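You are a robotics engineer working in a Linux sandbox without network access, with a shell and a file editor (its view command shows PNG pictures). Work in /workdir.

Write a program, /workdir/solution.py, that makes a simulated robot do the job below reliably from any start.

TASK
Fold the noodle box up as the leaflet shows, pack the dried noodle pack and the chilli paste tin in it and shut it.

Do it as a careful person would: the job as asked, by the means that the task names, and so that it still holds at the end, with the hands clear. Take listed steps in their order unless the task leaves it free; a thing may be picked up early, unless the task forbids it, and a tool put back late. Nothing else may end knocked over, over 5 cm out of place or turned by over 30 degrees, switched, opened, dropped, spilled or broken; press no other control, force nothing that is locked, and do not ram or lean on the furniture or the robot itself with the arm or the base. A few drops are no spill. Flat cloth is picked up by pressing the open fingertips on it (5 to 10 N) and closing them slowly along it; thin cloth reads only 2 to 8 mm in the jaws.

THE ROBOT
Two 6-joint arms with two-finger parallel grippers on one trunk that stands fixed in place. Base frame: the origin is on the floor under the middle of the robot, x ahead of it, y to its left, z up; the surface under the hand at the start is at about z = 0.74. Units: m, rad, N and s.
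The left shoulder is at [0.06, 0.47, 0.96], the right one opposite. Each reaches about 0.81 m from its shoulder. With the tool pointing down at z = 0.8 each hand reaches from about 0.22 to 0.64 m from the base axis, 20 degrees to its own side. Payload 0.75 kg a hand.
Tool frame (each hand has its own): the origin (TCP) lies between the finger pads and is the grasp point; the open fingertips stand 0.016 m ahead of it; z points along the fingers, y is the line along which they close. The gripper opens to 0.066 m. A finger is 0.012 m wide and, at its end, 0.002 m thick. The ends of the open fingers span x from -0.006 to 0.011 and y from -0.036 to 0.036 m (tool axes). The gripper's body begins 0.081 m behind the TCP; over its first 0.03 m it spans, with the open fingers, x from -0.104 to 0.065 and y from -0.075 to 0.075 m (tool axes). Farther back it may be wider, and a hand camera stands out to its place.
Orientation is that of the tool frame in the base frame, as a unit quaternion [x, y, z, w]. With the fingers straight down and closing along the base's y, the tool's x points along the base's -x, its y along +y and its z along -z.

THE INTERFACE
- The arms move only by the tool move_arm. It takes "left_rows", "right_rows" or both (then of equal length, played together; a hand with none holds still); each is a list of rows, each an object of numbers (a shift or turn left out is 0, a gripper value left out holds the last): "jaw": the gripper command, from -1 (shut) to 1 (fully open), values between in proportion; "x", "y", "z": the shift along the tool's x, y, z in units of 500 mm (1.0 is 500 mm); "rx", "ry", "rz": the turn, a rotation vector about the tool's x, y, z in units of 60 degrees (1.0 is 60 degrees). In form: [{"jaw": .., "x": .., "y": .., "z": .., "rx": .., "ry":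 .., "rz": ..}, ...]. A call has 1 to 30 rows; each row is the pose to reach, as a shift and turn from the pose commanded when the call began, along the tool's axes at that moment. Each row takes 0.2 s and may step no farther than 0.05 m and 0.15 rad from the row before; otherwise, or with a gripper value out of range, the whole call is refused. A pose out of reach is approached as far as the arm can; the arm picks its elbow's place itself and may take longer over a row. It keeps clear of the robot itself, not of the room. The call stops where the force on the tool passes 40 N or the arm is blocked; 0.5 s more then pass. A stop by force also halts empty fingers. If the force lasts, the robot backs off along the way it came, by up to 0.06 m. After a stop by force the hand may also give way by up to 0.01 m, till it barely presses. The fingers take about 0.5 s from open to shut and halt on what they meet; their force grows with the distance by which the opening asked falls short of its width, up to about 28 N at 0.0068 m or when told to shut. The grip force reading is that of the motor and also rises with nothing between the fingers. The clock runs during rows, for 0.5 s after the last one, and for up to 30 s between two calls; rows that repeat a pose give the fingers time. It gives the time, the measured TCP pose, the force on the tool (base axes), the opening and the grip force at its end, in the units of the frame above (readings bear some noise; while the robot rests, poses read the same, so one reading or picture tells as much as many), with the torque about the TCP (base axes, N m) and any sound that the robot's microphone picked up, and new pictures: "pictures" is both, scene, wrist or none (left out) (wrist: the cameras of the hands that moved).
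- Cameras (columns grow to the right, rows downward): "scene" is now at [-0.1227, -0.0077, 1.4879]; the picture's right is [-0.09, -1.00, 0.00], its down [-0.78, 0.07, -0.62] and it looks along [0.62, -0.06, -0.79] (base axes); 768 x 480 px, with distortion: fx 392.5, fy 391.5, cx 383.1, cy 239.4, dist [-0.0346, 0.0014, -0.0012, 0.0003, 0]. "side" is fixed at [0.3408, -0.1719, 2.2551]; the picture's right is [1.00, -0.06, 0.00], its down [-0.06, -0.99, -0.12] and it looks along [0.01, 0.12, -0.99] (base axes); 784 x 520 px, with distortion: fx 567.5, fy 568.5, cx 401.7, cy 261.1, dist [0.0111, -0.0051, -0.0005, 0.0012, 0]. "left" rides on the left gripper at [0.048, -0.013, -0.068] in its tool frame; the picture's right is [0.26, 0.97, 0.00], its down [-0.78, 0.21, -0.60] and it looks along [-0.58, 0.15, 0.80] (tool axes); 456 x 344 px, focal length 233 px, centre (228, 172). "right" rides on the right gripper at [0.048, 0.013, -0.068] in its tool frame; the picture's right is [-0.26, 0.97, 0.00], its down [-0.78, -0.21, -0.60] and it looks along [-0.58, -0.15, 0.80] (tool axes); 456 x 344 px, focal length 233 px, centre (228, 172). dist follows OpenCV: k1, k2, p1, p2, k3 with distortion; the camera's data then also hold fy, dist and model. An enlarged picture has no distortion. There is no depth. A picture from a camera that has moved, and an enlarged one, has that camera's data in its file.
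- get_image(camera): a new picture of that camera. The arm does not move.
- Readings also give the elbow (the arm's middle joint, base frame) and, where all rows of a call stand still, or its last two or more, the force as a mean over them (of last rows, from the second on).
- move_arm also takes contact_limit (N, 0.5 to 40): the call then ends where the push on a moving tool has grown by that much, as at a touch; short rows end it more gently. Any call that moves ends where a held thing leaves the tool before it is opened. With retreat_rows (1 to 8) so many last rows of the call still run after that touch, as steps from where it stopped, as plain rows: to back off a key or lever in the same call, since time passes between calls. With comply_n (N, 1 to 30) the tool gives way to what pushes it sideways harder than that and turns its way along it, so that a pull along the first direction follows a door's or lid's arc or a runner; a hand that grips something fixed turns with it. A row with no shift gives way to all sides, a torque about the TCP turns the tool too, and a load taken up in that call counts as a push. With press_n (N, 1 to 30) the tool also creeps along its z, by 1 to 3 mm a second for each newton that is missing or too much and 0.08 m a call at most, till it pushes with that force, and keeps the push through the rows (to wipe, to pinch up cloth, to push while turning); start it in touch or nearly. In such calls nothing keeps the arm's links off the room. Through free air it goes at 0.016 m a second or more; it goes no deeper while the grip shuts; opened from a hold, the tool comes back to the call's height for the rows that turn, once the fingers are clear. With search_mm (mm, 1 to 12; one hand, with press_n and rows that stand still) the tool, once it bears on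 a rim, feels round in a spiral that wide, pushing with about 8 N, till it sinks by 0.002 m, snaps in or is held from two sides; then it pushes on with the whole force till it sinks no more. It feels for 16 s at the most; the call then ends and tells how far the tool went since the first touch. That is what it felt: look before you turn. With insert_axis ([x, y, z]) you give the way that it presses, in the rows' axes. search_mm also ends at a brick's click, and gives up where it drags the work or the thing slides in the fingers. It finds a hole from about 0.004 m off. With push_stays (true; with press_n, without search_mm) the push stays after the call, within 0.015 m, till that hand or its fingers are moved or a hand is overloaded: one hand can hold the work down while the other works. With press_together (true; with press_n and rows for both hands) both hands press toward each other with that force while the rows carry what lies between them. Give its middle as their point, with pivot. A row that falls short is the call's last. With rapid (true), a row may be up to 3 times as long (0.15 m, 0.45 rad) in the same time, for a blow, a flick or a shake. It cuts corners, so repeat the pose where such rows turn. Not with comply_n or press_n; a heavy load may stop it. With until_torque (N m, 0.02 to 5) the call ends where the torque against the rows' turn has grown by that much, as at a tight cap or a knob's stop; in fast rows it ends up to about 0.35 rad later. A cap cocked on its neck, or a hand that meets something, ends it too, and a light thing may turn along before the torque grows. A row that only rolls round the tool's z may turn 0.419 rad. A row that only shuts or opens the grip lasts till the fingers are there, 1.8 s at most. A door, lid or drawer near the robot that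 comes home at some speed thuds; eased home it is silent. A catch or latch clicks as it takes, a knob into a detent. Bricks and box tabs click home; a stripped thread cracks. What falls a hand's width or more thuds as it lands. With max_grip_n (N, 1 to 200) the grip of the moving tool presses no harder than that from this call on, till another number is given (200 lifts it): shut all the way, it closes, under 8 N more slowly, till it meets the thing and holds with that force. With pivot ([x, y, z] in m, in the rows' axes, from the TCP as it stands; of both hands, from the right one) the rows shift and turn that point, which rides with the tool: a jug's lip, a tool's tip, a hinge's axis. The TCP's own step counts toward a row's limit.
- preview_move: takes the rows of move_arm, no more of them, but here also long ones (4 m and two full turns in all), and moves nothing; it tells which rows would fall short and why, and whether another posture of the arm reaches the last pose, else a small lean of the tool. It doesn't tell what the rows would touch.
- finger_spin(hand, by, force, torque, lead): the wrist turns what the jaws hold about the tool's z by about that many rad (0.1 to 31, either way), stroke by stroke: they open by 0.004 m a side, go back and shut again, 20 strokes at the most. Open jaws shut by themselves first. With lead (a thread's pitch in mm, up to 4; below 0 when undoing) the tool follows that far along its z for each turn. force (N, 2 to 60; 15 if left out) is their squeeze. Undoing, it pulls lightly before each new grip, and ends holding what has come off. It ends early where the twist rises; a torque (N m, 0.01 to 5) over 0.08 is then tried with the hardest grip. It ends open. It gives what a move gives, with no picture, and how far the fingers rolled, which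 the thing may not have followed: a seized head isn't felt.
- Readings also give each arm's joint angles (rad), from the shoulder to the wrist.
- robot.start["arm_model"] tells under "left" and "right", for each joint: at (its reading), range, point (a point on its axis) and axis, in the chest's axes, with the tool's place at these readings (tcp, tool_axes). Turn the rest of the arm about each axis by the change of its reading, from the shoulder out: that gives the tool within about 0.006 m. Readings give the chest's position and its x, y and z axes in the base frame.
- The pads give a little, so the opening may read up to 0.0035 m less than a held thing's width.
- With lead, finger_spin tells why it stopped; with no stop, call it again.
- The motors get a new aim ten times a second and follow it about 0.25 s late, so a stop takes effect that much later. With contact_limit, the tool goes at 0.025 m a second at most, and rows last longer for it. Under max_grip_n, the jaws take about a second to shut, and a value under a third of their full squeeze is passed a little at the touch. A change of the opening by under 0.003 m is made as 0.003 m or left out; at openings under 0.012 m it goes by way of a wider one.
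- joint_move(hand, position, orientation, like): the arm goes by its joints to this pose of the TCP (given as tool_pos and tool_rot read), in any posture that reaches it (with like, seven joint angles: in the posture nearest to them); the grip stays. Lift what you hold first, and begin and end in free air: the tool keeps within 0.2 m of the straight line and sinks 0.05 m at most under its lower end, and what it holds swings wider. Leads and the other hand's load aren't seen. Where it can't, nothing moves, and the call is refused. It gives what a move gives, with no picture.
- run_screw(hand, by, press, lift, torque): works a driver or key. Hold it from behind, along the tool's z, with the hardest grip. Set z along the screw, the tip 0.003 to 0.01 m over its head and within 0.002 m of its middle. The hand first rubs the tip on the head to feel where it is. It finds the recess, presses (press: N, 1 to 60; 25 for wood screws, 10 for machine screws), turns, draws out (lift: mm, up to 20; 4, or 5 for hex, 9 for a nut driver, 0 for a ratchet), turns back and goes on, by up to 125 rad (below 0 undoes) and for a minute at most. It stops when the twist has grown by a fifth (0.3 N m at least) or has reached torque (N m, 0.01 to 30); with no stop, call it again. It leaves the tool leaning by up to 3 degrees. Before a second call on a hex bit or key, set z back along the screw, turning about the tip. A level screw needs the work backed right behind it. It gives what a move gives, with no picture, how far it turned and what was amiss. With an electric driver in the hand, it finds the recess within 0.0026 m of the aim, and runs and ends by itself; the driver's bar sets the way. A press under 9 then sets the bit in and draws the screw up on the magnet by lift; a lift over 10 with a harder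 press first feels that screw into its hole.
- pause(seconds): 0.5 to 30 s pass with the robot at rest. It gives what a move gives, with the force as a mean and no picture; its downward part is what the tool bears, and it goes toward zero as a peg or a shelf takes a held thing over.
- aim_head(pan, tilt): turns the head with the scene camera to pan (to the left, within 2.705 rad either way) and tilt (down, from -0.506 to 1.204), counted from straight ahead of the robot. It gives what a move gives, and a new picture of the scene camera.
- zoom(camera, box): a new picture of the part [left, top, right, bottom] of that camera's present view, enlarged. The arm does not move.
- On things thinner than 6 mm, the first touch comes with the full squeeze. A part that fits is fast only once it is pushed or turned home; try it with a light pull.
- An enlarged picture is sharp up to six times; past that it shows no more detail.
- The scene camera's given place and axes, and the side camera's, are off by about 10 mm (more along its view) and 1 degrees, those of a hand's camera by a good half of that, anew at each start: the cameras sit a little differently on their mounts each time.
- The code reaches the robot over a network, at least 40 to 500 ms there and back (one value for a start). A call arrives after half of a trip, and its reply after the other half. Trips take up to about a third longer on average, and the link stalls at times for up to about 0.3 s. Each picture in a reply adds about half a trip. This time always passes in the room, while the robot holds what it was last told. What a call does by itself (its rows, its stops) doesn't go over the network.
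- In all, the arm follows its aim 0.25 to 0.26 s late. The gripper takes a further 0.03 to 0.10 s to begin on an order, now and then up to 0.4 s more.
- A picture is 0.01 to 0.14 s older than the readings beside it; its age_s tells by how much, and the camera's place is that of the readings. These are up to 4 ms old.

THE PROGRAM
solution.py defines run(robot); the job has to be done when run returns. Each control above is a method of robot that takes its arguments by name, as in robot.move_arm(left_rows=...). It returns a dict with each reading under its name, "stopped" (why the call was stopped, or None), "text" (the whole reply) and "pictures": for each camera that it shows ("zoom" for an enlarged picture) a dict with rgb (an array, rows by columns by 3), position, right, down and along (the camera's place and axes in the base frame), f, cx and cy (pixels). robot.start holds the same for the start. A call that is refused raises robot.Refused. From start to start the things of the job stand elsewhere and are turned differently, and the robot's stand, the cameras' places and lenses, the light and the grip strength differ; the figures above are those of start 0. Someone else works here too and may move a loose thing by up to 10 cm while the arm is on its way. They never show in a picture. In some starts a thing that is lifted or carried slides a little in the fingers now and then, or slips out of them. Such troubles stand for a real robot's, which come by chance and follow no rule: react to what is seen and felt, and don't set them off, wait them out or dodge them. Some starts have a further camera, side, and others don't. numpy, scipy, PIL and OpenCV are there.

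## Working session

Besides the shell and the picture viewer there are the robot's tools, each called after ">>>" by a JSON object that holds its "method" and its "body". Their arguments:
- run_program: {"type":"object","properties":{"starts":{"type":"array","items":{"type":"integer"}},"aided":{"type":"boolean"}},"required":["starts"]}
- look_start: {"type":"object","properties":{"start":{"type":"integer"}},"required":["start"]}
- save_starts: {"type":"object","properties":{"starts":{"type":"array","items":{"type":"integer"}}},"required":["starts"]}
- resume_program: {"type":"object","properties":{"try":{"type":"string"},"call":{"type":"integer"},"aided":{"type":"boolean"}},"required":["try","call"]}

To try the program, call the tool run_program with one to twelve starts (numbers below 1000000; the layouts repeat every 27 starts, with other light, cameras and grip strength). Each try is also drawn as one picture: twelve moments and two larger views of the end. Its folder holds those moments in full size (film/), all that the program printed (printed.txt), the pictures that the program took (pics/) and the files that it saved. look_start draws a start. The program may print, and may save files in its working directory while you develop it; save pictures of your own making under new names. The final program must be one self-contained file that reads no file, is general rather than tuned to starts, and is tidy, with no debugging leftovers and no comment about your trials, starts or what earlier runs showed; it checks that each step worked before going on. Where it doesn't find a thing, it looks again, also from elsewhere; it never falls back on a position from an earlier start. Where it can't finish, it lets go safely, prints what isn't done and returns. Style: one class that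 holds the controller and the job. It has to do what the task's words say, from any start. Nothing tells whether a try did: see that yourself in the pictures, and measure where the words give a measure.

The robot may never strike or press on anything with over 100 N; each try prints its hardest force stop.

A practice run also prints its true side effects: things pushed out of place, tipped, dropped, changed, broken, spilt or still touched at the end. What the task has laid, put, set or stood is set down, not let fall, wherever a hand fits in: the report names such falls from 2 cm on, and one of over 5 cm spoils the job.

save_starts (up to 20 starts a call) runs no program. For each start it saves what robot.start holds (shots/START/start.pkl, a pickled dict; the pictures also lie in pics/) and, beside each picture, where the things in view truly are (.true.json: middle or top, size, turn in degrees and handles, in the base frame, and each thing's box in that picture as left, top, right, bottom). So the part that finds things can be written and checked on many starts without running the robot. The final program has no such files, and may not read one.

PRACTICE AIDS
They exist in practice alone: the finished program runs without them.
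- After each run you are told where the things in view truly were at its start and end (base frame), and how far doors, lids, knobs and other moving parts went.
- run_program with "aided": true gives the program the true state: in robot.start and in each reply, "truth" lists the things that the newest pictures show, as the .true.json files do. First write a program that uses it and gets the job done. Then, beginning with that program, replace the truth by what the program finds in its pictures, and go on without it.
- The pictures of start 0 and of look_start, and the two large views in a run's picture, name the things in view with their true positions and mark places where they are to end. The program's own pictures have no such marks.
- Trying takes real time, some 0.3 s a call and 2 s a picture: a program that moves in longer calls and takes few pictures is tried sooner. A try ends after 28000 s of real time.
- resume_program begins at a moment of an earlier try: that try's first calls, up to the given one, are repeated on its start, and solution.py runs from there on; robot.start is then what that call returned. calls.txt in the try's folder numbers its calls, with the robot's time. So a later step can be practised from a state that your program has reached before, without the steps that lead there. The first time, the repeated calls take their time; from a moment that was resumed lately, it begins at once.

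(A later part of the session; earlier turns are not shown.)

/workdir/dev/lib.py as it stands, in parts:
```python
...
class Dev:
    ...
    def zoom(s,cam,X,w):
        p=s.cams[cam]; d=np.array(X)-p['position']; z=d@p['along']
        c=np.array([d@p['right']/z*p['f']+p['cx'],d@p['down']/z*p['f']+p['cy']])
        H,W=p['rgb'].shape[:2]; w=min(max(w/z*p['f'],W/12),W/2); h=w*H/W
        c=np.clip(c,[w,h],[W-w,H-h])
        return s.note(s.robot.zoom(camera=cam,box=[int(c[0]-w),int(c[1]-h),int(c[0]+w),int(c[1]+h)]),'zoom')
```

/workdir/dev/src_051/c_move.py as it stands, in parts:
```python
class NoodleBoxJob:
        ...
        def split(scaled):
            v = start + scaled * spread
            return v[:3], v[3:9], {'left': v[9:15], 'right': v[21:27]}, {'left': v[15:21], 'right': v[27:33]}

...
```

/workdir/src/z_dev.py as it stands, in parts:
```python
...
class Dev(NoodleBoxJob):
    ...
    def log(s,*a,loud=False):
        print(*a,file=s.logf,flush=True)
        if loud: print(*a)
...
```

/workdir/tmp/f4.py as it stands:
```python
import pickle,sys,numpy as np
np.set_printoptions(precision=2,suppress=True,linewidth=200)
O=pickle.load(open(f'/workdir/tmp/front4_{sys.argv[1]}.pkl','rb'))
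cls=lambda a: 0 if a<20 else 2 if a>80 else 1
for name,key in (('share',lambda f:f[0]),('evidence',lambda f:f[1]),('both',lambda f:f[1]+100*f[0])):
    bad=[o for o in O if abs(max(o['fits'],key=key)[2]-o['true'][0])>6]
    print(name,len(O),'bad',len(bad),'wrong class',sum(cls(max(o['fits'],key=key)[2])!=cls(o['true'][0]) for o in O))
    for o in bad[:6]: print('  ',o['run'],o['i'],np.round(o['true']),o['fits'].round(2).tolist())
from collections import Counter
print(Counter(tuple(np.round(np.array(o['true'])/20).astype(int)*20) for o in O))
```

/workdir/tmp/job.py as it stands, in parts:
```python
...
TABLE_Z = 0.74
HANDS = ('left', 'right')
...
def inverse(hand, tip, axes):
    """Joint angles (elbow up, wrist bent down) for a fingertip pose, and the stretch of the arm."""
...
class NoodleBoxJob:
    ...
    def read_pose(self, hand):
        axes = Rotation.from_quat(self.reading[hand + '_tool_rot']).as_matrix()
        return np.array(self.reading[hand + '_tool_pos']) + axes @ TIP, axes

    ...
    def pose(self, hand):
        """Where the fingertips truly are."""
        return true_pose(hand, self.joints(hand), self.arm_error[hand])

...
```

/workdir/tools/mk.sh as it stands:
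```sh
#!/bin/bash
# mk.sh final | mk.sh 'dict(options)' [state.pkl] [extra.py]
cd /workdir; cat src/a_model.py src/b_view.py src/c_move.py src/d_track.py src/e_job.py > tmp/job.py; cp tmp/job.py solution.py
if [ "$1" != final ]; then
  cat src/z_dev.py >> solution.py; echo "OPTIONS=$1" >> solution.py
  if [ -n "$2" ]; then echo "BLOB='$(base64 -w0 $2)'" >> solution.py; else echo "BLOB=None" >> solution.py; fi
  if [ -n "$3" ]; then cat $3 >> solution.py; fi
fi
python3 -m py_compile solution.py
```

>>> {"method": "run_program", "body": {"starts": [192,199,200,201,202,203]}}

```text
start 192: the program ran to its end; ended at 813 s after 366 calls; force stops 0; side effects: none; picture: runs/075_start192/film.png
truly, at the start (base frame, m): noodle box middle [0.339, 0.032, 0.741], turned -146.0 degrees; dried noodle pack middle [0.392, 0.463, 0.749], turned -123.0 degrees; noodle box inside top [0.34, 0.029, 0.742], turned -146.0 degrees; chilli paste tin middle [0.333, -0.255, 0.748], turned 66.0 degrees; noodle box left front ear middle [0.391, 0.171, 0.741], turned to -0.0 degrees (shut 90.0, open 0.0); noodle box back wall middle [0.391, -0.046, 0.741], turned to -0.0 degrees (shut 90.0, open 0.0); noodle box right back ear middle [0.274, -0.103, 0.741], turned to 0.0 degrees (shut 90.0, open 0.0); noodle box lid middle [0.442, -0.121, 0.741], turned to 0.0 degrees (shut 90.0, open 0.0); noodle box right side middle [0.237, -0.037, 0.741], turned to 0.0 degrees (shut 90.0, open 0.0); noodle box left side middle [0.44, 0.1, 0.741], turned to 0.0 degrees (shut 90.0, open 0.0); noodle box lid tongue middle [0.481, -0.179, 0.741], turned to 0.0 degrees (shut 90.0, open 0.0); noodle box inner wall middle [0.248, 0.166, 0.741], turned to -0.0 degrees (shut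 90.0, open 0.0); noodle box right front ear middle [0.189, 0.035, 0.741], turned to -0.0 degrees (shut 90.0, open 0.0); noodle box wall top middle [0.267, 0.137, 0.741], turned to -0.0 degrees (shut 90.0, open 0.0); noodle box left back ear middle [0.487, 0.042, 0.741], turned to 0.0 degrees (shut 90.0, open 0.0); noodle box front wall middle [0.287, 0.108, 0.741], turned to -0.0 degrees (shut 90.0, open 0.0)
truly, at the end (base frame, m): noodle box middle [0.41, 0.021, 0.741], turned 179.0 degrees; dried noodle pack middle [0.411, -0.01, 0.751], turned 0.0 degrees; noodle box inside top [0.41, 0.018, 0.742], turned 179.0 degrees; chilli paste tin middle [0.387, 0.046, 0.75], turned -67.0 degrees; noodle box wall top middle [0.41, 0.079, 0.803], turned to 90.3 degrees (shut 90.0, open 0.0); noodle box lid tongue middle [0.41, 0.079, 0.793], turned to 81.7 degrees (shut 90.0, open 0.0); noodle box right front ear middle [0.346, 0.08, 0.772], turned to 89.8 degrees (shut 90.0, open 0.0); noodle box front wall middle [0.411, 0.082, 0.772], turned to 89.2 degrees (shut 90.0, open 0.0); noodle box inner wall middle [0.41, 0.075, 0.772], turned to 90.9 degrees (shut 90.0, open 0.0); noodle box left front ear middle [0.475, 0.079, 0.772], turned to 89.8 degrees (shut 90.0, open 0.0); noodle box right back ear middle [0.334, -0.037, 0.779], turned to 90.0 degrees (shut 90.0, open 0.0)
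truly, parts that move: noodle box left front ear turns from 90 (shut) to 0 (open) degrees: -0 at the start, -12.8 to 150 on the way, 89.8 at the end; noodle box back wall turns from 90 (shut) to 0 (open) degrees: -0 at the start, -1 to 90.5 on the way, 90.4 at the end; noodle box right back ear turns from 90 (shut) to 0 (open) degrees: 0 at the start, -1.1 to 142.3 on the way, 90 at the end; noodle box lid turns from 90 (shut) to 0 (open) degrees: 0 at the start, -0.1 to 89.8 on the way, 89.8 at the end; noodle box right side turns from 90 (shut) to 0 (open) degrees: 0 at the start, 0 to 145.8 on the way, 89 at the end; noodle box left side turns from 90 (shut) to 0 (open) degrees: 0 at the start, 0 to 147.3 on the way, 89 at the end; noodle box lid tongue turns from 90 (shut) to 0 (open) degrees: 0 at the start, 0 to 114.4 on the way, 81.7 at the end; noodle box inner wall turns from 90 (shut) to 0 (open) degrees: -0 at the start, -0.1 to 100.1 on the way, 90.9 at the end
The box is folded, packed and shut.

start 199: the program ran to its end; ended at 810 s after 350 calls; force stops 0; side effects: none; picture: runs/075_start199/film.png
truly, at the start (base frame, m): noodle box middle [0.377, 0.103, 0.741], turned -179.0 degrees; dried noodle pack middle [0.547, 0.346, 0.749], turned -39.0 degrees; noodle box inside top [0.377, 0.1, 0.742], turned -179.0 degrees; chilli paste tin middle [0.409, -0.337, 0.748], turned 180.0 degrees; noodle box lid middle [0.381, -0.081, 0.741], turned to 0.0 degrees (shut 90.0, open 0.0); noodle box lid tongue middle [0.383, -0.152, 0.741], turned to 0.0 degrees (shut 90.0, open 0.0); noodle box back wall middle [0.379, 0.01, 0.741], turned to -0.0 degrees (shut 90.0, open 0.0); noodle box right back ear middle [0.249,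 0.025, 0.741], turned to 0.0 degrees (shut 90.0, open 0.0); noodle box inner wall middle [0.372, 0.265, 0.741], turned to -0.0 degrees (shut 90.0, open 0.0); noodle box wall top middle [0.373, 0.23, 0.741], turned to -0.0 degrees (shut 90.0, open 0.0); noodle box front wall middle [0.374, 0.195, 0.741], turned to -0.0 degrees (shut 90.0, open 0.0); noodle box left back ear middle [0.507, 0.031, 0.741], turned to 0.0 degrees (shut 90.0, open 0.0); noodle box right side middle [0.254, 0.1, 0.741], turned to 0.0 degrees (shut 90.0, open 0.0); noodle box right front ear middle [0.253, 0.186, 0.741], turned to -0.0 degrees (shut 90.0, open 0.0); noodle box left front ear middle [0.496, 0.192, 0.741], turned to -0.0 degrees (shut 90.0, open 0.0); noodle box left side middle [0.499, 0.106, 0.741], turned to 0.0 degrees (shut 90.0, open 0.0)
truly, at the end (base frame, m): noodle box middle [0.416, 0.019, 0.741], turned 179.0 degrees; dried noodle pack middle [0.416, -0.015, 0.751], turned -1.0 degrees; noodle box inside top [0.416, 0.017, 0.742], turned 179.0 degrees; chilli paste tin middle [0.395, 0.044, 0.75], turned 74.0 degrees; noodle box wall top middle [0.417, 0.077, 0.803], turned to 90.8 degrees (shut 90.0, open 0.0); noodle box lid tongue middle [0.417, 0.077, 0.793], turned to 81.6 degrees (shut 90.0, open 0.0); noodle box right front ear middle [0.353, 0.08, 0.772], turned to 90.2 degrees (shut 90.0, open 0.0); noodle box front wall middle [0.418, 0.081, 0.772], turned to 89.2 degrees (shut 90.0, open 0.0); noodle box inner wall middle [0.417, 0.074, 0.772], turned to 90.4 degrees (shut 90.0, open 0.0); noodle box left front ear middle [0.481, 0.076, 0.772], turned to 90.2 degrees (shut 90.0, open 0.0); noodle box right back ear middle [0.339, -0.038, 0.779], turned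 to 89.8 degrees (shut 90.0, open 0.0)
truly, parts that move: noodle box lid turns from 90 (shut) to 0 (open) degrees: 0 at the start, -0.1 to 89.9 on the way, 89.9 at the end; noodle box lid tongue turns from 90 (shut) to 0 (open) degrees: 0 at the start, 0 to 115.1 on the way, 81.6 at the end; noodle box back wall turns from 90 (shut) to 0 (open) degrees: -0 at the start, -0.6 to 90.5 on the way, 90.3 at the end; noodle box right back ear turns from 90 (shut) to 0 (open) degrees: 0 at the start, -4.6 to 141.4 on the way, 89.8 at the end; noodle box inner wall turns from 90 (shut) to 0 (open) degrees: -0 at the start, -0.1 to 100.8 on the way, 90.4 at the end; noodle box wall top turns from 90 (shut) to 0 (open) degrees: -0 at the start, -0 to 102.1 on the way, 90.8 at the end; noodle box front wall turns from 90 (shut) to 0 (open) degrees: -0 at the start, -0.1 to 90.4 on the way, 89.2 at the end; noodle box left back ear turns from 90 (shut) to 0 (open) degrees: 0 at the start, 0 to 149.4 on the way, 89.8 at the end
The box is folded, packed and shut.

start 200: the program ran to its end; ended at 851 s after 346 calls; force stops 0; side effects: none; picture: runs/075_start200/film.png
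truly, at the start (base frame, m): noodle box middle [0.37, 0.105, 0.741], turned -155.0 degrees; dried noodle pack middle [0.365, 0.444, 0.749], turned -118.0 degrees; noodle box inside top [0.371, 0.103, 0.742], turned -155.0 degrees; chilli paste tin middle [0.518, -0.339, 0.748], turned -59.0 degrees; noodle box left front ear middle [0.444, 0.235, 0.741], turned to -0.0 degrees (shut 90.0, open 0.0); noodle box wall top middle [0.316, 0.221, 0.741], turned to -0.0 degrees (shut 90.0, open 0.0); noodle box front wall middle [0.331, 0.189, 0.741], turned to -0.0 degrees (shut 90.0, open 0.0); noodle box inner wall middle [0.301, 0.252, 0.741], turned to -0.0 degrees (shut 90.0, open 0.0); noodle box left side middle [0.48, 0.157, 0.741], turned to 0.0 degrees (shut 90.0, open 0.0); noodle box right back ear middle [0.285, -0.017, 0.741], turned to 0.0 degrees (shut 90.0, open 0.0); noodle box right front ear middle [0.223, 0.132, 0.741], turned to -0.0 degrees (shut 90.0, open 0.0); noodle box left back ear middle [0.518, 0.092, 0.741], turned to 0.0 degrees (shut 90.0, open 0.0); noodle box right side middle [0.259, 0.054, 0.741], turned to 0.0 degrees (shut 90.0, open 0.0); noodle box back wall middle [0.409, 0.021, 0.741], turned to -0.0 degrees (shut 90.0, open 0.0); noodle box lid middle [0.448, -0.061, 0.741], turned to 0.0 degrees (shut 90.0, open 0.0); noodle box lid tongue middle [0.478, -0.125, 0.741], turned to 0.0 degrees (shut 90.0, open 0.0)
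truly, at the end (base frame, m): noodle box middle [0.407, 0.026, 0.741], turned 180.0 degrees; dried noodle pack middle [0.407, -0.006, 0.751], turned 0.0 degrees; chilli paste tin middle [0.384, 0.052, 0.75], turned -165.0 degrees; noodle box wall top middle [0.407, 0.084, 0.803], turned to 91.8 degrees (shut 90.0, open 0.0); noodle box lid tongue middle [0.407, 0.084, 0.793], turned to 81.5 degrees (shut 90.0, open 0.0); noodle box right front ear middle [0.343, 0.085, 0.772], turned to 89.7 degrees (shut 90.0, open 0.0); noodle box front wall middle [0.407, 0.088, 0.772], turned to 89.2 degrees (shut 90.0, open 0.0); noodle box inner wall middle [0.407, 0.08, 0.772], turned to 89.4 degrees (shut 90.0, open 0.0); noodle box left front ear middle [0.471, 0.084, 0.772], turned to 89.6 degrees (shut 90.0, open 0.0)
truly, parts that move: noodle box left front ear turns from 90 (shut) to 0 (open) degrees: -0 at the start, -14.4 to 149.5 on the way, 89.6 at the end; noodle box wall top turns from 90 (shut) to 0 (open) degrees: -0 at the start, -0 to 101.7 on the way, 91.8 at the end; noodle box front wall turns from 90 (shut) to 0 (open) degrees: -0 at the start, -0.1 to 90.4 on the way, 89.2 at the end; noodle box inner wall turns from 90 (shut) to 0 (open) degrees: -0 at the start, -0.1 to 94.9 on the way, 89.4 at the end; noodle box left side turns from 90 (shut) to 0 (open) degrees: 0 at the start, 0 to 148.1 on the way, 89.2 at the end; noodle box right back ear turns from 90 (shut) to 0 (open) degrees: 0 at the start, 0 to 143.6 on the way, 89.9 at the end; noodle box right front ear turns from 90 (shut) to 0 (open) degrees: -0 at the start, -12.6 to 149.5 on the way, 89.7 at the end; noodle box left back ear turns from 90 (shut) to 0 (open) degrees: 0 at the start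, -0.6 to 144.9 on the way, 89.9 at the end
The box is folded, packed and shut.

start 201: the program ran to its end; ended at 927 s after 353 calls; force stops 0; side effects: none; picture: runs/075_start201/film.png
truly, at the start (base frame, m): noodle box middle [0.439, 0.017, 0.741], turned 155.0 degrees; dried noodle pack middle [0.506, 0.382, 0.749], turned 132.0 degrees; noodle box inside top [0.438, 0.015, 0.742], turned 155.0 degrees; chilli paste tin middle [0.406, -0.31, 0.748], turned -167.0 degrees; noodle box lid middle [0.36, -0.149, 0.741], turned to 0.0 degrees (shut 90.0, open 0.0); noodle box lid tongue middle [0.329, -0.213, 0.741], turned to 0.0 degrees (shut 90.0, open 0.0); noodle box back wall middle [0.399, -0.067, 0.741], turned to -0.0 degrees (shut 90.0, open 0.0); noodle box right back ear middle [0.29, 0.005, 0.741], turned to 0.0 degrees (shut 90.0, open 0.0); noodle box right front ear middle [0.366, 0.148, 0.741], turned to -0.0 degrees (shut 90.0, open 0.0); noodle box right side middle [0.329, 0.07, 0.741], turned to 0.0 degrees (shut 90.0, open 0.0); noodle box left back ear middle [0.523, -0.106, 0.741], turned to 0.0 degrees (shut 90.0, open 0.0); noodle box front wall middle [0.479, 0.101, 0.741], turned to -0.0 degrees (shut 90.0, open 0.0); noodle box wall top middle [0.494, 0.132, 0.741], turned to -0.0 degrees (shut 90.0, open 0.0); noodle box left side middle [0.549, -0.035, 0.741], turned to 0.0 degrees (shut 90.0, open 0.0); noodle box inner wall middle [0.509, 0.163, 0.741], turned to -0.0 degrees (shut 90.0, open 0.0); noodle box left front ear middle [0.586, 0.043, 0.741], turned to -0.0 degrees (shut 90.0, open 0.0)
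truly, at the end (base frame, m): noodle box middle [0.407, 0.023, 0.741], turned 179.0 degrees; dried noodle pack middle [0.409, -0.009, 0.751], turned -1.0 degrees; noodle box inside top [0.407, 0.02, 0.742], turned 179.0 degrees; chilli paste tin middle [0.385, 0.049, 0.75], turned 71.0 degrees; noodle box wall top middle [0.408, 0.081, 0.803], turned to 91.4 degrees (shut 90.0, open 0.0); noodle box lid tongue middle [0.408, 0.081, 0.793], turned to 81.5 degrees (shut 90.0, open 0.0); noodle box right front ear middle [0.344, 0.083, 0.772], turned to 90.0 degrees (shut 90.0, open 0.0); noodle box front wall middle [0.408, 0.085, 0.772], turned to 89.3 degrees (shut 90.0, open 0.0); noodle box inner wall middle [0.408, 0.077, 0.772], turned to 89.9 degrees (shut 90.0, open 0.0); noodle box left front ear middle [0.472, 0.081, 0.772], turned to 89.6 degrees (shut 90.0, open 0.0); noodle box right back ear middle [0.331, -0.035, 0.779], turned to 89.7 degrees (shut 90.0, open 0.0)
truly, parts that move: noodle box lid turns from 90 (shut) to 0 (open) degrees: 0 at the start, -0.1 to 90 on the way, 90 at the end; noodle box lid tongue turns from 90 (shut) to 0 (open) degrees: 0 at the start, 0 to 115.3 on the way, 81.5 at the end; noodle box back wall turns from 90 (shut) to 0 (open) degrees: -0 at the start, -0.6 to 90.5 on the way, 90.2 at the end; noodle box right back ear turns from 90 (shut) to 0 (open) degrees: 0 at the start, -0.3 to 143.2 on the way, 89.7 at the end; noodle box right front ear turns from 90 (shut) to 0 (open) degrees: -0 at the start, -10.2 to 148.9 on the way, 90 at the end; noodle box right side turns from 90 (shut) to 0 (open) degrees: 0 at the start, 0 to 146 on the way, 89.2 at the end; noodle box left back ear turns from 90 (shut) to 0 (open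) degrees: 0 at the start, -0.5 to 151 on the way, 89.8 at the end; noodle box front wall turns from 90 (shut) to 0 (open) degrees: -0 at the start, -0.1 to 90.4 on the way, 89.3 at the end
The box is folded, packed and shut.

start 202: the program ran to its end; ended at 890 s after 366 calls; force stops 0; side effects: none; picture: runs/075_start202/film.png
truly, at the start (base frame, m): noodle box middle [0.374, -0.02, 0.741], turned 148.0 degrees; dried noodle pack middle [0.47, 0.297, 0.749], turned 125.0 degrees; noodle box inside top [0.373, -0.023, 0.742], turned 148.0 degrees; chilli paste tin middle [0.509, -0.357, 0.748], turned 71.0 degrees; noodle box left back ear middle [0.444, -0.152, 0.741], turned to 0.0 degrees (shut 90.0, open 0.0); noodle box back wall middle [0.325, -0.1, 0.741], turned to -0.0 degrees (shut 90.0, open 0.0); noodle box lid middle [0.276, -0.176, 0.741], turned to 0.0 degrees (shut 90.0, open 0.0); noodle box left side middle [0.478, -0.085, 0.741], turned to 0.0 degrees (shut 90.0, open 0.0); noodle box right front ear middle [0.317, 0.117, 0.741], turned to -0.0 degrees (shut 90.0, open 0.0); noodle box inner wall middle [0.461, 0.117, 0.741], turned to -0.0 degrees (shut 90.0, open 0.0); noodle box wall top middle [0.442, 0.087, 0.741], turned to -0.0 degrees (shut 90.0, open 0.0); noodle box front wall middle [0.424, 0.058, 0.741], turned to -0.0 degrees (shut 90.0, open 0.0); noodle box lid tongue middle [0.239, -0.236, 0.741], turned to 0.0 degrees (shut 90.0, open 0.0); noodle box left front ear middle [0.523, -0.012, 0.741], turned to -0.0 degrees (shut 90.0, open 0.0); noodle box right side middle [0.271, 0.045, 0.741], turned to 0.0 degrees (shut 90.0, open 0.0); noodle box right back ear middle [0.225, -0.015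, 0.741], turned to 0.0 degrees (shut 90.0, open 0.0)
truly, at the end (base frame, m): noodle box middle [0.405, 0.021, 0.741], turned 179.0 degrees; dried noodle pack middle [0.407, -0.011, 0.751], turned 0.0 degrees; noodle box inside top [0.405, 0.018, 0.742], turned 179.0 degrees; chilli paste tin middle [0.381, 0.047, 0.75], turned -35.0 degrees; noodle box wall top middle [0.406, 0.079, 0.803], turned to 90.8 degrees (shut 90.0, open 0.0); noodle box lid tongue middle [0.406, 0.079, 0.793], turned to 81.7 degrees (shut 90.0, open 0.0); noodle box right front ear middle [0.342, 0.08, 0.772], turned to 91.3 degrees (shut 90.0, open 0.0); noodle box front wall middle [0.406, 0.083, 0.772], turned to 89.1 degrees (shut 90.0, open 0.0); noodle box inner wall middle [0.406, 0.075, 0.772], turned to 90.3 degrees (shut 90.0, open 0.0); noodle box left front ear middle [0.47, 0.079, 0.772], turned to 89.5 degrees (shut 90.0, open 0.0); noodle box right back ear middle [0.329, -0.036, 0.779], turned to 90.0 degrees (shut 90.0, open 0.0)
truly, parts that move: noodle box left back ear turns from 90 (shut) to 0 (open) degrees: 0 at the start, -2.5 to 148.2 on the way, 90 at the end; noodle box back wall turns from 90 (shut) to 0 (open) degrees: -0 at the start, -0.7 to 90.5 on the way, 90.4 at the end; noodle box lid turns from 90 (shut) to 0 (open) degrees: 0 at the start, -0.1 to 89.8 on the way, 89.8 at the end; noodle box left side turns from 90 (shut) to 0 (open) degrees: 0 at the start, 0 to 148.2 on the way, 89.1 at the end; noodle box right front ear turns from 90 (shut) to 0 (open) degrees: -0 at the start, -8.7 to 148.6 on the way, 91.3 at the end; noodle box inner wall turns from 90 (shut) to 0 (open) degrees: -0 at the start, -0.1 to 98.8 on the way, 90.3 at the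 end; noodle box wall top turns from 90 (shut) to 0 (open) degrees: -0 at the start, -0 to 101.6 on the way, 90.8 at the end; noodle box front wall turns from 90 (shut) to 0 (open) degrees: -0 at the start, -0.1 to 90.4 on the way, 89.1 at the end
The box is folded, packed and shut.

start 203: the program ran to its end; ended at 856 s after 368 calls; force stops 1, the hardest at 40 N; side effects: none; picture: runs/075_start203/film.png
truly, at the start (base frame, m): noodle box middle [0.347, 0.141, 0.741], turned 150.0 degrees; dried noodle pack middle [0.36, 0.545, 0.749], turned 88.0 degrees; noodle box inside top [0.346, 0.138, 0.742], turned 150.0 degrees; chilli paste tin middle [0.506, -0.306, 0.748], turned 122.0 degrees; noodle box right front ear middle [0.286, 0.277, 0.741], turned to -0.0 degrees (shut 90.0, open 0.0); noodle box inner wall middle [0.429, 0.28, 0.741], turned to -0.0 degrees (shut 90.0, open 0.0); noodle box wall top middle [0.412, 0.251, 0.741], turned to -0.0 degrees (shut 90.0, open 0.0); noodle box front wall middle [0.394, 0.22, 0.741], turned to -0.0 degrees (shut 90.0, open 0.0); noodle box right side middle [0.242, 0.203, 0.741], turned to 0.0 degrees (shut 90.0, open 0.0); noodle box left front ear middle [0.496, 0.153, 0.741], turned to -0.0 degrees (shut 90.0, open 0.0); noodle box right back ear middle [0.198, 0.142, 0.741], turned to 0.0 degrees (shut 90.0, open 0.0); noodle box back wall middle [0.3, 0.06, 0.741], turned to -0.0 degrees (shut 90.0, open 0.0); noodle box left side middle [0.452, 0.079, 0.741], turned to 0.0 degrees (shut 90.0, open 0.0); noodle box left back ear middle [0.42, 0.011, 0.741], turned to 0.0 degrees (shut 90.0, open 0.0)
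truly, at the end (base frame, m): noodle box middle [0.403, 0.018, 0.741], turned 180.0 degrees; dried noodle pack middle [0.403, -0.014, 0.751], turned -180.0 degrees; noodle box inside top [0.403, 0.015, 0.742], turned 180.0 degrees; chilli paste tin middle [0.383, 0.043, 0.75], turned 17.0 degrees; noodle box wall top middle [0.403, 0.076, 0.803], turned to 90.5 degrees (shut 90.0, open 0.0); noodle box lid tongue middle [0.403, 0.076, 0.793], turned to 81.6 degrees (shut 90.0, open 0.0); noodle box right front ear middle [0.339, 0.077, 0.772], turned to 90.3 degrees (shut 90.0, open 0.0); noodle box front wall middle [0.403, 0.08, 0.772], turned to 89.2 degrees (shut 90.0, open 0.0); noodle box inner wall middle [0.403, 0.073, 0.772], turned to 90.8 degrees (shut 90.0, open 0.0); noodle box left front ear middle [0.467, 0.077, 0.772], turned to 90.4 degrees (shut 90.0, open 0.0); noodle box right back ear middle [0.327, -0.04, 0.779], turned to 89.9 degrees (shut 90.0, open 0.0)
truly, parts that move: noodle box right front ear turns from 90 (shut) to 0 (open) degrees: -0 at the start, -7.2 to 148.4 on the way, 90.3 at the end; noodle box inner wall turns from 90 (shut) to 0 (open) degrees: -0 at the start, -0.1 to 95.5 on the way, 90.8 at the end; noodle box wall top turns from 90 (shut) to 0 (open) degrees: -0 at the start, -0 to 102.1 on the way, 90.5 at the end; noodle box front wall turns from 90 (shut) to 0 (open) degrees: -0 at the start, -0.1 to 90.4 on the way, 89.2 at the end; noodle box right side turns from 90 (shut) to 0 (open) degrees: 0 at the start, 0 to 144.5 on the way, 89.1 at the end; noodle box left front ear turns from 90 (shut) to 0 (open) degrees: -0 at the start, -12.6 to 150.1 on the way, 90.4 at the end; noodle box right back ear turns from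 90 (shut) to 0 (open) degrees: 0 at the start, -1.2 to 142.1 on the way, 89.9 at the end; noodle box back wall turns from 90 (shut) to 0 (open) degrees: -0 at the start, -0.7 to 90.5 on the way, 90.3 at the end
While standing the near side up: a move was stopped: stopped in row 24 (right hand): the force on the tool passed its limit at 40 N (the readings are from after the stop); the commanded pose is now the measured one
The box is folded, packed and shut.
```

```bash
cd /workdir && sed -n 84,135p runs/075_start203/calls.txt; ls runs/075_start203/pics/*.png | sed -n 30,50p; ls runs/075_start203/film; cat tmp/f4.log; python3 tmp/f4.py plain
```

```text
84 108.4 s get_image
85 108.7 s get_image
86 112.7 s move_arm
87 112.8 s get_image
88 114.6 s move_arm
89 116.2 s move_arm
90 116.3 s get_image
91 118.2 s move_arm
92 120.7 s move_arm
93 123.7 s move_arm
94 123.8 s get_image
95 128.3 s move_arm
96 130.5 s move_arm
97 133.0 s move_arm
98 133.1 s get_image
99 133.3 s zoom
100 137.3 s move_arm
101 137.4 s zoom
102 139.5 s move_arm
103 139.6 s zoom
104 145.4 s move_arm
105 146.6 s move_arm
106 149.3 s move_arm
107 151.8 s move_arm
108 153.2 s joint_move
109 155.4 s move_arm
110 157.5 s move_arm
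111 159.2 s joint_move
112 159.3 s zoom
113 160.1 s get_image
114 160.4 s zoom
115 164.3 s move_arm
116 164.4 s zoom
117 166.5 s move_arm
118 166.6 s zoom
119 169.7 s move_arm
120 171.9 s move_arm
121 175.1 s move_arm
122 175.2 s zoom
123 178.7 s move_arm
124 178.8 s zoom
125 180.9 s move_arm
126 181.0 s zoom
127 182.7 s move_arm
128 185.0 s move_arm
129 188.3 s move_arm
130 188.4 s zoom
131 193.1 s move_arm
132 193.2 s zoom
133 195.3 s move_arm
134 196.5 s move_arm
135 196.6 s zoom
runs/075_start203/pics/086_right.png
runs/075_start203/pics/090_right.png
runs/075_start203/pics/093_right.png
runs/075_start203/pics/096_zoom.png
runs/075_start203/pics/097_scene.png
runs/075_start203/pics/098_zoom.png
runs/075_start203/pics/099_scene.png
runs/075_start203/pics/100_scene.png
runs/075_start203/pics/102_right.png
runs/075_start203/pics/106_right.png
runs/075_start203/pics/111_right.png
runs/075_start203/pics/116_scene.png
runs/075_start203/pics/117_zoom.png
runs/075_start203/pics/119_zoom.png
runs/075_start203/pics/121_zoom.png
runs/075_start203/pics/132_zoom.png
runs/075_start203/pics/133_scene.png
runs/075_start203/pics/134_zoom.png
runs/075_start203/pics/136_zoom.png
runs/075_start203/pics/138_zoom.png
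runs/075_start203/pics/143_zoom.png
00_0s.png
01_34s.png
02_85s.png
03_115s.png
04_179s.png
05_255s.png
06_396s.png
07_554s.png
08_686s.png
09_765s.png
10_767s.png
11_856s.png
157
share 157 bad 1 wrong class 1
   061_start107 34 [47. 59. 30.] [[0.3, -44.96, 7.09, -0.16, 3.02], [0.0, -38.16, 89.5, 38.5, 5.0], [0.0, -35.81, 70.0, 50.5, 58.5], [0.0, -30.34, 93.5, 50.5, 94.0]]
evidence 157 bad 1 wrong class 1
   061_start107 34 [47. 59. 30.] [[0.3, -44.96, 7.09, -0.16, 3.02], [0.0, -38.16, 89.5, 38.5, 5.0], [0.0, -35.81, 70.0, 50.5, 58.5], [0.0, -30.34, 93.5, 50.5, 94.0]]
both 157 bad 1 wrong class 1
   061_start107 34 [47. 59. 30.] [[0.3, -44.96, 7.09, -0.16, 3.02], [0.0, -38.16, 89.5, 38.5, 5.0], [0.0, -35.81, 70.0, 50.5, 58.5], [0.0, -30.34, 93.5, 50.5, 94.0]]
Counter({(np.int64(0), np.int64(0), np.int64(0)): 45, (np.int64(40), np.int64(40), np.int64(0)): 42, (np.int64(80), np.int64(80), np.int64(100)): 37, (np.int64(0), np.int64(40), np.int64(0)): 21, (np.int64(40), np.int64(60), np.int64(20)): 3, (np.int64(0), np.int64(20), np.int64(0)): 3, (np.int64(100), np.int64(80), np.int64(100)): 3, (np.int64(60), np.int64(60), np.int64(60)): 2, (np.int64(60), np.int64(60), np.int64(40)): 1})
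```

View /workdir/runs/075_start203/film.png

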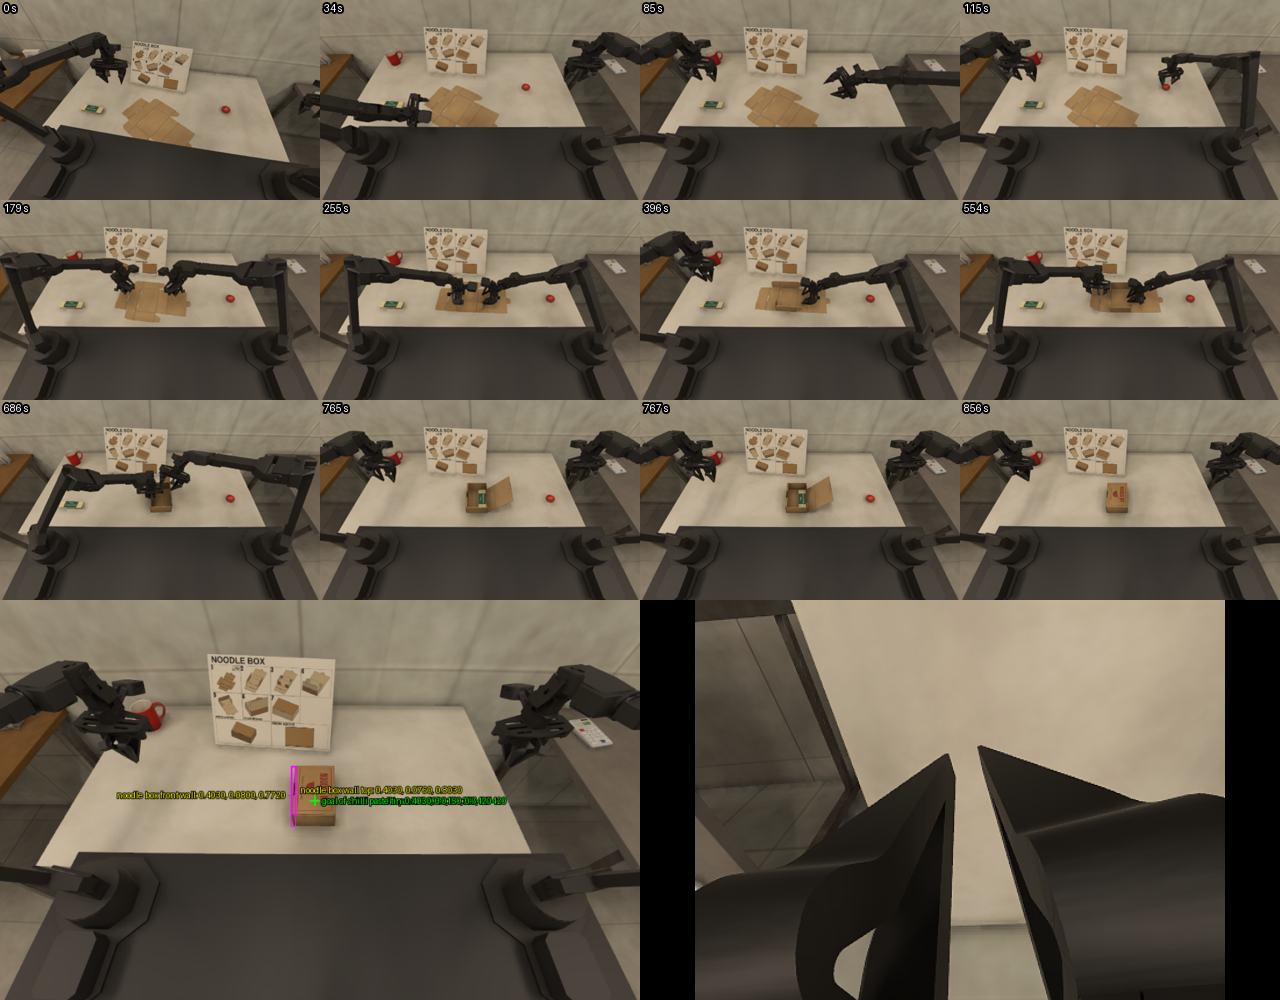

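```bash
cd /workdir && grep -h "drag_blank" runs/064_*/log.txt | awk '{print $2, $(NF-1), $NF}' | python3 -c "
import sys,collections,numpy as np
D=collections.defaultdict(list)
for l in sys.stdin:
    a=l.split()
    try: D[a[0]].append([float(a[1]),float(a[2])])
    except: pass
for k,v in D.items(): print(k,len(v),np.percentile(v,[50,90,100],axis=0).T.round(0).tolist())
"
cat > tmp/x_drag.py <<'E'
_play=Dev.play
def play(s,goals,options):
    f=sys._getframe(3)
    if f.f_code.co_name=='drag_blank' and len(goals)>20:
        for i in range(0,len(goals),3):
            why,rest=_play(s,goals[i:i+3],options)
            t=f'  DRAG {i}/{len(goals)}'
            for h in HANDS:
                q,st=inverse(h,*s.read_pose(h)); t+=f" | {h[0]} z {(s.pose(h)[0][2]-TABLE_Z)*1000:.1f} cmd-read {((s.sent[h][0]-s.read_pose(h)[0])*1000).round(0)} F {np.round(s.reading[h+'_contact_force'])} q {q.round(2)} st {st:.3f}"
            s.log(t)
            if why: return why,rest
        return None,[]
    return _play(s,goals,options)
Dev.play=play
E
tools/mk.sh 'dict(use_truth=False,last=2)' '' tmp/x_drag.py
```

```text
drag_blank:912 31 [[8.0, 11.0, 13.0], [9.0, 11.0, 11.0]]
drag_blank:914 31 [[16.0, 18.0, 22.0], [14.0, 17.0, 19.0]]
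drag_blank:922 31 [[14.0, 15.0, 17.0], [10.0, 16.0, 22.0]]
drag_blank:929 11 [[13.0, 19.0, 21.0], [14.0, 22.0, 24.0]]
```

>>> {"method": "run_program", "body": {"starts": [203], "aided": true}}

```text
start 203: the program ran to its end; ended at 271 s after 160 calls; force stops 0; side effects: none; picture: runs/076_start203/film.png
truly, at the start (base frame, m): noodle box middle [0.347, 0.141, 0.741], turned 150.0 degrees; dried noodle pack middle [0.36, 0.545, 0.749], turned 88.0 degrees; noodle box inside top [0.346, 0.138, 0.742], turned 150.0 degrees; chilli paste tin middle [0.506, -0.306, 0.748], turned 122.0 degrees; noodle box right front ear middle [0.286, 0.277, 0.741], turned to -0.0 degrees (shut 90.0, open 0.0); noodle box inner wall middle [0.429, 0.28, 0.741], turned to -0.0 degrees (shut 90.0, open 0.0); noodle box wall top middle [0.412, 0.251, 0.741], turned to -0.0 degrees (shut 90.0, open 0.0); noodle box front wall middle [0.394, 0.22, 0.741], turned to -0.0 degrees (shut 90.0, open 0.0); noodle box right side middle [0.242, 0.203, 0.741], turned to 0.0 degrees (shut 90.0, open 0.0); noodle box left front ear middle [0.496, 0.153, 0.741], turned to -0.0 degrees (shut 90.0, open 0.0); noodle box right back ear middle [0.198, 0.142, 0.741], turned to 0.0 degrees (shut 90.0, open 0.0); noodle box back wall middle [0.3, 0.06, 0.741], turned to -0.0 degrees (shut 90.0, open 0.0); noodle box left side middle [0.452, 0.079, 0.741], turned to 0.0 degrees (shut 90.0, open 0.0); noodle box left back ear middle [0.42, 0.011, 0.741], turned to 0.0 degrees (shut 90.0, open 0.0)
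truly, at the end (base frame, m): noodle box middle [0.409, 0.076, 0.741], turned 176.0 degrees; dried noodle pack middle [0.36, 0.545, 0.749], turned 88.0 degrees; noodle box inside top [0.409, 0.074, 0.742], turned 176.0 degrees; chilli paste tin middle [0.411, -0.443, 0.748], turned 107.0 degrees; noodle box inner wall middle [0.421, 0.238, 0.741], turned to -0.0 degrees (shut 90.0, open 0.0); noodle box right front ear middle [0.322, 0.169, 0.772], turned to -1.1 degrees (shut 90.0, open 0.0); noodle box wall top middle [0.418, 0.203, 0.741], turned to 0.5 degrees (shut 90.0, open 0.0); noodle box lid tongue middle [0.39, -0.178, 0.741], turned to 0.4 degrees (shut 90.0, open 0.0); noodle box front wall middle [0.416, 0.168, 0.741], turned to -0.0 degrees (shut 90.0, open 0.0); noodle box right side middle [0.316, 0.083, 0.772], turned to 87.0 degrees (shut 90.0, open 0.0); noodle box lid middle [0.395, -0.107, 0.741], turned to 0.1 degrees (shut 90.0, open 0.0); noodle box left front ear middle [0.537, 0.153, 0.741], turned to 0.0 degrees (shut 90.0, open 0.0)
truly, parts that move: noodle box right front ear turns from 90 (shut) to 0 (open) degrees: -0 at the start, -10.5 to 0.1 on the way, -1.1 at the end; noodle box inner wall turns from 90 (shut) to 0 (open) degrees: -0 at the start, -0 to -0 on the way, -0 at the end; noodle box wall top turns from 90 (shut) to 0 (open) degrees: -0 at the start, -0 to 0.5 on the way, 0.5 at the end; noodle box front wall turns from 90 (shut) to 0 (open) degrees: -0 at the start, -0.1 to 0.1 on the way, -0 at the end; noodle box right side turns from 90 (shut) to 0 (open) degrees: 0 at the start, 0 to 146.2 on the way, 87 at the end; noodle box left front ear turns from 90 (shut) to 0 (open) degrees: -0 at the start, -0 to 0.1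 on the way, 0 at the end; noodle box right back ear turns from 90 (shut) to 0 (open) degrees: 0 at the start, 0 to 0 on the way, 0 at the end; noodle box back wall turns from 90 (shut) to 0 (open) degrees: -0 at the start, -0.1 to -0 on the way, 0 at the end
The box is folded, packed and shut.
```

```bash
cd /workdir && grep -n "cal\|^\[ " runs/076_start203/log.txt | head -5; awk '/STAGE 2/,/hold_down/' runs/076_start203/log.txt | cut -c1-290
```

```text
2:cal mirror 1
3:[  5.  -6.   7. -24. -47.  42.   0.   3.  -3. -11.   0.  -4.  -2.   2.   0.  -1.   3.  -0.]
5:cal vs truth [6.5 2.5] 0.12
[99] STAGE 2 standing the near side up
[100] drag_blank:924 l 42 -114 89.0 e 2 1 -1 g0 r -60 166 92.5 e -0 1 3 g0 |box -0 0 0.0  F 6 8
[101] OBS check_unmoved:883 0.2s err -0.0 0.4 0.0  moved 0 q1.00
[102] drag_blank:926 l 43 -116 1.6 e 3 -1 -0 g0 r -61 166 3.2 e -1 1 1 g0 |box -0 0 0.0  F 17 16
[103] OBS check_unmoved:883 0.2s err -0.1 0.5 0.0  moved 0 q1.00
  DRAG 0/24 | l z 1.6 cmd-read [-2. -9. -0.] F [-6. 10. 15.] q [ 0.58  0.51  1.96  0.03  0.71 -0.16] st 0.385 | r z 3.2 cmd-read [11. -4.  1.] F [-7. -9. 11.] q [ 1.04  0.71  1.58 -0.19  0.66  0.32] st 0.466
  DRAG 3/24 | l z 1.8 cmd-read [ -3. -11.  -0.] F [-3.  8. 13.] q [ 0.59  0.52  1.95  0.03  0.72 -0.14] st 0.388 | r z 3.3 cmd-read [12. -6.  1.] F [-7. -5. 10.] q [ 1.    0.72  1.57 -0.16  0.66  0.26] st 0.469
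  DRAG 6/24 | l z 1.5 cmd-read [ -3. -10.   0.] F [-5.  8. 12.] q [ 0.61  0.53  1.93  0.03  0.73 -0.12] st 0.393 | r z 3.6 cmd-read [12. -5.  1.] F [-8. -6. 10.] q [ 0.95  0.72  1.55 -0.15  0.67  0.2 ] st 0.472
  DRAG 9/24 | l z 1.5 cmd-read [ -3. -11.   0.] F [-6.  9. 13.] q [ 0.63  0.54  1.91  0.03  0.74 -0.11] st 0.397 | r z 3.5 cmd-read [11. -4.  1.] F [-8. -6.  9.] q [ 0.91  0.74  1.52 -0.13  0.68  0.16] st 0.478
  DRAG 12/24 | l z 1.8 cmd-read [ -3. -10.  -0.] F [-5.  8. 10.] q [ 0.65  0.55  1.88  0.03  0.75 -0.09] st 0.403 | r z 3.3 cmd-read [ 9. -4.  1.] F [-9. -6. 10.] q [ 0.86  0.76  1.48 -0.11  0.7   0.09] st 0.486
  DRAG 15/24 | l z 1.6 cmd-read [ -3. -11.   0.] F [-4.  9. 11.] q [ 0.66  0.56  1.86  0.03  0.77 -0.07] st 0.408 | r z 3.3 cmd-read [ 9. -4.  1.] F [-10.  -6.   8.] q [ 0.83  0.78  1.43 -0.1   0.72  0.04] st 0.494
  DRAG 18/24 | l z 1.9 cmd-read [ -3. -11.  -0.] F [-6. 10. 12.] q [ 0.68  0.57  1.83  0.03  0.78 -0.05] st 0.414 | r z 3.4 cmd-read [ 8. -4.  2.] F [-9. -6.  7.] q [ 0.79  0.81  1.37 -0.09  0.75  0.  ] st 0.505
  DRAG 21/24 | l z 1.8 cmd-read [ -3. -12.   0.] F [-5.  8.  9.] q [ 0.7   0.59  1.81  0.03  0.79 -0.04] st 0.420 | r z 3.5 cmd-read [ 7. -5.  2.] F [-8. -8.  7.] q [ 0.76  0.85  1.3  -0.08  0.79 -0.04] st 0.516
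[111] drag_blank:934 l 12 -59 1.8 e 1 -5 0 g0 r -223 137 3.5 e -2 -0 0 g0 |box -74 27 23.8  F 13 14
[112] drag_blank:941 l 12 -58 1.6 e 2 -9 0 g0 r -224 137 3.3 e -3 -0 0 g0 |box -74 28 23.9  F 18 9
[113] drag_blank:941 l 9 -54 1.9 e 1 -8 0 g0 r -227 139 3.2 e -9 3 0 g0 |box -77 32 24.4  F 19 8
[114] drag_blank:941 l 9 -54 1.9 e 0 -8 0 g0 r -228 140 3.3 e -13 5 0 g0 |box -77 32 24.1  F 8 10
[115] drag_blank:941 l 10 -53 1.7 e -0 -7 0 g0 r -228 140 3.4 e -19 7 0 g0 |box -77 32 24.4  F 8 15
[116] let_up:613 l 43 -115 102.1 e -0 -0 0 g0 r -66 175 102.0 e -0 3 -1 g0 |box 12 3 -5.9  F 5 4
[117] rest:609 l 86 -340 263.0 e 1 -0 3 g0 r 87 502 261.0 e 2 2 1 g0 |box 12 3 -5.9  F 4 7
[118] OBS bring_to:904 0.2s err -0.3 1.0 -0.2  moved 13 q0.96
[119] drag_blank:924 l 39 -117 91.4 e -1 -2 1 g0 r -0 167 90.9 e -0 2 1 g0 |box -0 1 -0.2  F 8 10
[120] OBS check_unmoved:883 0.2s err -0.4 0.9 -0.2  moved 0 q0.97
[121] drag_blank:926 l 42 -119 1.7 e 2 -4 -0 g0 r 1 171 1.7 e 1 6 -0 g0 |box -0 1 -0.2  F 15 15
[122] OBS check_unmoved:883 0.2s err -0.4 0.9 -0.2  moved 0 q0.97
[123] drag_blank:934 l 42 -118 1.7 e 1 -0 0 g0 r -27 166 2.0 e 1 -0 0 g0 |box -11 -4 2.0  F 12 19
[124] let_up:613 l 44 -121 101.5 e 1 -2 -0 g0 r 3 169 100.4 e 0 -1 -2 g0 |box 1 -1 -3.7  F 5 5
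[125] rest:609 l 85 -341 262.1 e 0 -1 2 g0 r 90 504 260.0 e 5 4 -0 g0 |box 1 -1 -3.7  F 5 4
[126] OBS bring_to:904 0.2s err 0.0 0.8 -0.2  moved 2 q0.96
[127] hold_down:971 r -19 -28 108.0 e -1 -2 4 g20 |box 0 1 -0.2  F 3 15
```

```bash
cd /workdir && cat > solution.py <<'E'
def run(robot):
    print(robot.start['text'][:1500])
    robot.zoom(camera='scene', box=[230, 150, 560, 356])
    robot.get_image(camera='right')
E
```

```text
(no output)
```

>>> {"method": "resume_program", "body": {"try": "075_start203", "call": 104}}

```text
start 203: the program ran to its end; ended at 146 s after 2 calls; force stops 1, the hardest at 40 N; side effects: noodle box front is still touched; picture: runs/077_start203/film.png
truly, at the start (base frame, m): noodle box middle [0.347, 0.141, 0.741], turned 150.0 degrees; dried noodle pack middle [0.36, 0.545, 0.749], turned 88.0 degrees; noodle box inside top [0.346, 0.138, 0.742], turned 150.0 degrees; chilli paste tin middle [0.506, -0.306, 0.748], turned 122.0 degrees; noodle box right front ear middle [0.286, 0.277, 0.741], turned to -0.0 degrees (shut 90.0, open 0.0); noodle box inner wall middle [0.429, 0.28, 0.741], turned to -0.0 degrees (shut 90.0, open 0.0); noodle box wall top middle [0.412, 0.251, 0.741], turned to -0.0 degrees (shut 90.0, open 0.0); noodle box front wall middle [0.394, 0.22, 0.741], turned to -0.0 degrees (shut 90.0, open 0.0); noodle box right side middle [0.242, 0.203, 0.741], turned to 0.0 degrees (shut 90.0, open 0.0); noodle box left front ear middle [0.496, 0.153, 0.741], turned to -0.0 degrees (shut 90.0, open 0.0); noodle box right back ear middle [0.198, 0.142, 0.741], turned to 0.0 degrees (shut 90.0, open 0.0); noodle box back wall middle [0.3, 0.06, 0.741], turned to -0.0 degrees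 (shut 90.0, open 0.0); noodle box left side middle [0.452, 0.079, 0.741], turned to 0.0 degrees (shut 90.0, open 0.0); noodle box left back ear middle [0.42, 0.011, 0.741], turned to 0.0 degrees (shut 90.0, open 0.0)
truly, at the end (base frame, m): noodle box middle [0.377, 0.074, 0.741], turned 165.0 degrees; dried noodle pack middle [0.36, 0.545, 0.749], turned 88.0 degrees; noodle box inside top [0.377, 0.072, 0.742], turned 165.0 degrees; chilli paste tin middle [0.411, -0.443, 0.748], turned 107.0 degrees; noodle box wall top middle [0.411, 0.197, 0.741], turned to 0.7 degrees (shut 90.0, open 0.0); noodle box front wall middle [0.402, 0.163, 0.741], turned to -0.0 degrees (shut 90.0, open 0.0); noodle box left back ear middle [0.482, -0.032, 0.741], turned to -0.0 degrees (shut 90.0, open 0.0); noodle box inner wall middle [0.42, 0.23, 0.741], turned to -0.0 degrees (shut 90.0, open 0.0); noodle box right front ear middle [0.283, 0.19, 0.741], turned to 0.1 degrees (shut 90.0, open 0.0); noodle box back wall middle [0.353, -0.016, 0.741], turned to -0.0 degrees (shut 90.0, open 0.0); noodle box lid middle [0.329, -0.103, 0.741], turned to 0.0 degrees (shut 90.0, open 0.0); noodle box left side middle [0.495, 0.042, 0.741], turned to 0.0 degrees (shut 90.0, open 0.0); noodle box right side middle [0.26, 0.107, 0.741], turned to 0.0 degrees (shut 90.0, open 0.0); noodle box lid tongue middle [0.31, -0.171, 0.741], turned to 0.2 degrees (shut 90.0, open 0.0); noodle box left front ear middle [0.518, 0.125, 0.741], turned to 0.1 degrees (shut 90.0, open 0.0); noodle box right back ear middle [0.233, 0.036, 0.741], turned to -0.0 degrees (shut 90.0, open 0.0)
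truly, parts that move: noodle box right front ear turns from 90 (shut) to 0 (open) degrees: -0 at the start, -0 to 0.1 on the way, 0.1 at the end; noodle box inner wall turns from 90 (shut) to 0 (open) degrees: -0 at the start, -0 to -0 on the way, -0 at the end; noodle box wall top turns from 90 (shut) to 0 (open) degrees: -0 at the start, -0 to 0.7 on the way, 0.7 at the end; noodle box front wall turns from 90 (shut) to 0 (open) degrees: -0 at the start, -0.1 to -0 on the way, -0 at the end; noodle box right side turns from 90 (shut) to 0 (open) degrees: 0 at the start, 0 to 0 on the way, 0 at the end; noodle box left front ear turns from 90 (shut) to 0 (open) degrees: -0 at the start, -0 to 0.1 on the way, 0.1 at the end; noodle box right back ear turns from 90 (shut) to 0 (open) degrees: 0 at the start, 0 to 0 on the way, -0 at the end; noodle box back wall turns from 90 (shut) to 0 (open) degrees: -0 at the start, -0.1 to -0 on the way, -0 at the end
clock: 145.4
left_tool_pos: [0.3705, 0.1991, 0.7571]
left_tool_rot: [0.352, 0.936, -0.002, -0.025]
left_contact_force: [4.3, -5.5, 1.1]
left_ft_torque: [0.08, 0.2, 0.05]
left_grip_width: 0.0
left_grasp_force: 26.0
left_joint angles: [0.707, 0.592, 0.0, 1.799, 0.028, 0.798, -0.033]
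left_elbow: [0.2247, 0.329, 1.1761]
right_tool_pos: [0.4441, -0.0842, 0.7534]
right_tool_rot: [-0.418, 0.904, 0.011, 0.092]
right_contact_force: [-4.7, -4.4, -0.4]
right_ft_torque: [0.15, -0.06, -0.03]
right_grip_width: 0.0
right_grasp_force: 0.1
right_joint angles: [0.805, 0.827, 0.0, 1.344, -0.065, 0.792, -0.021]
right_elbow: [0.241, -0.282, 1.1191]
left joints allow a turn about the tool's z of: [2.967, -2.967]
right joints allow a turn about the tool's z of: [2.967, -2.967]
chest position: [-0.0001, -0.0001, 0.9602]
chest axes: [[1.0, 0.0, 0.0001], [0.0, 1.0, 0.0001], [-0.0001, -0.0001, 1.0]]
head pan, tilt: [0.0, 0.951]
stops so far: 1, the hardest at 40 N
stopped in row 24 (right hand): the force on the tool passed its limit at 40 N (the readings are from after the stop); the commanded pose is now the measured one
```

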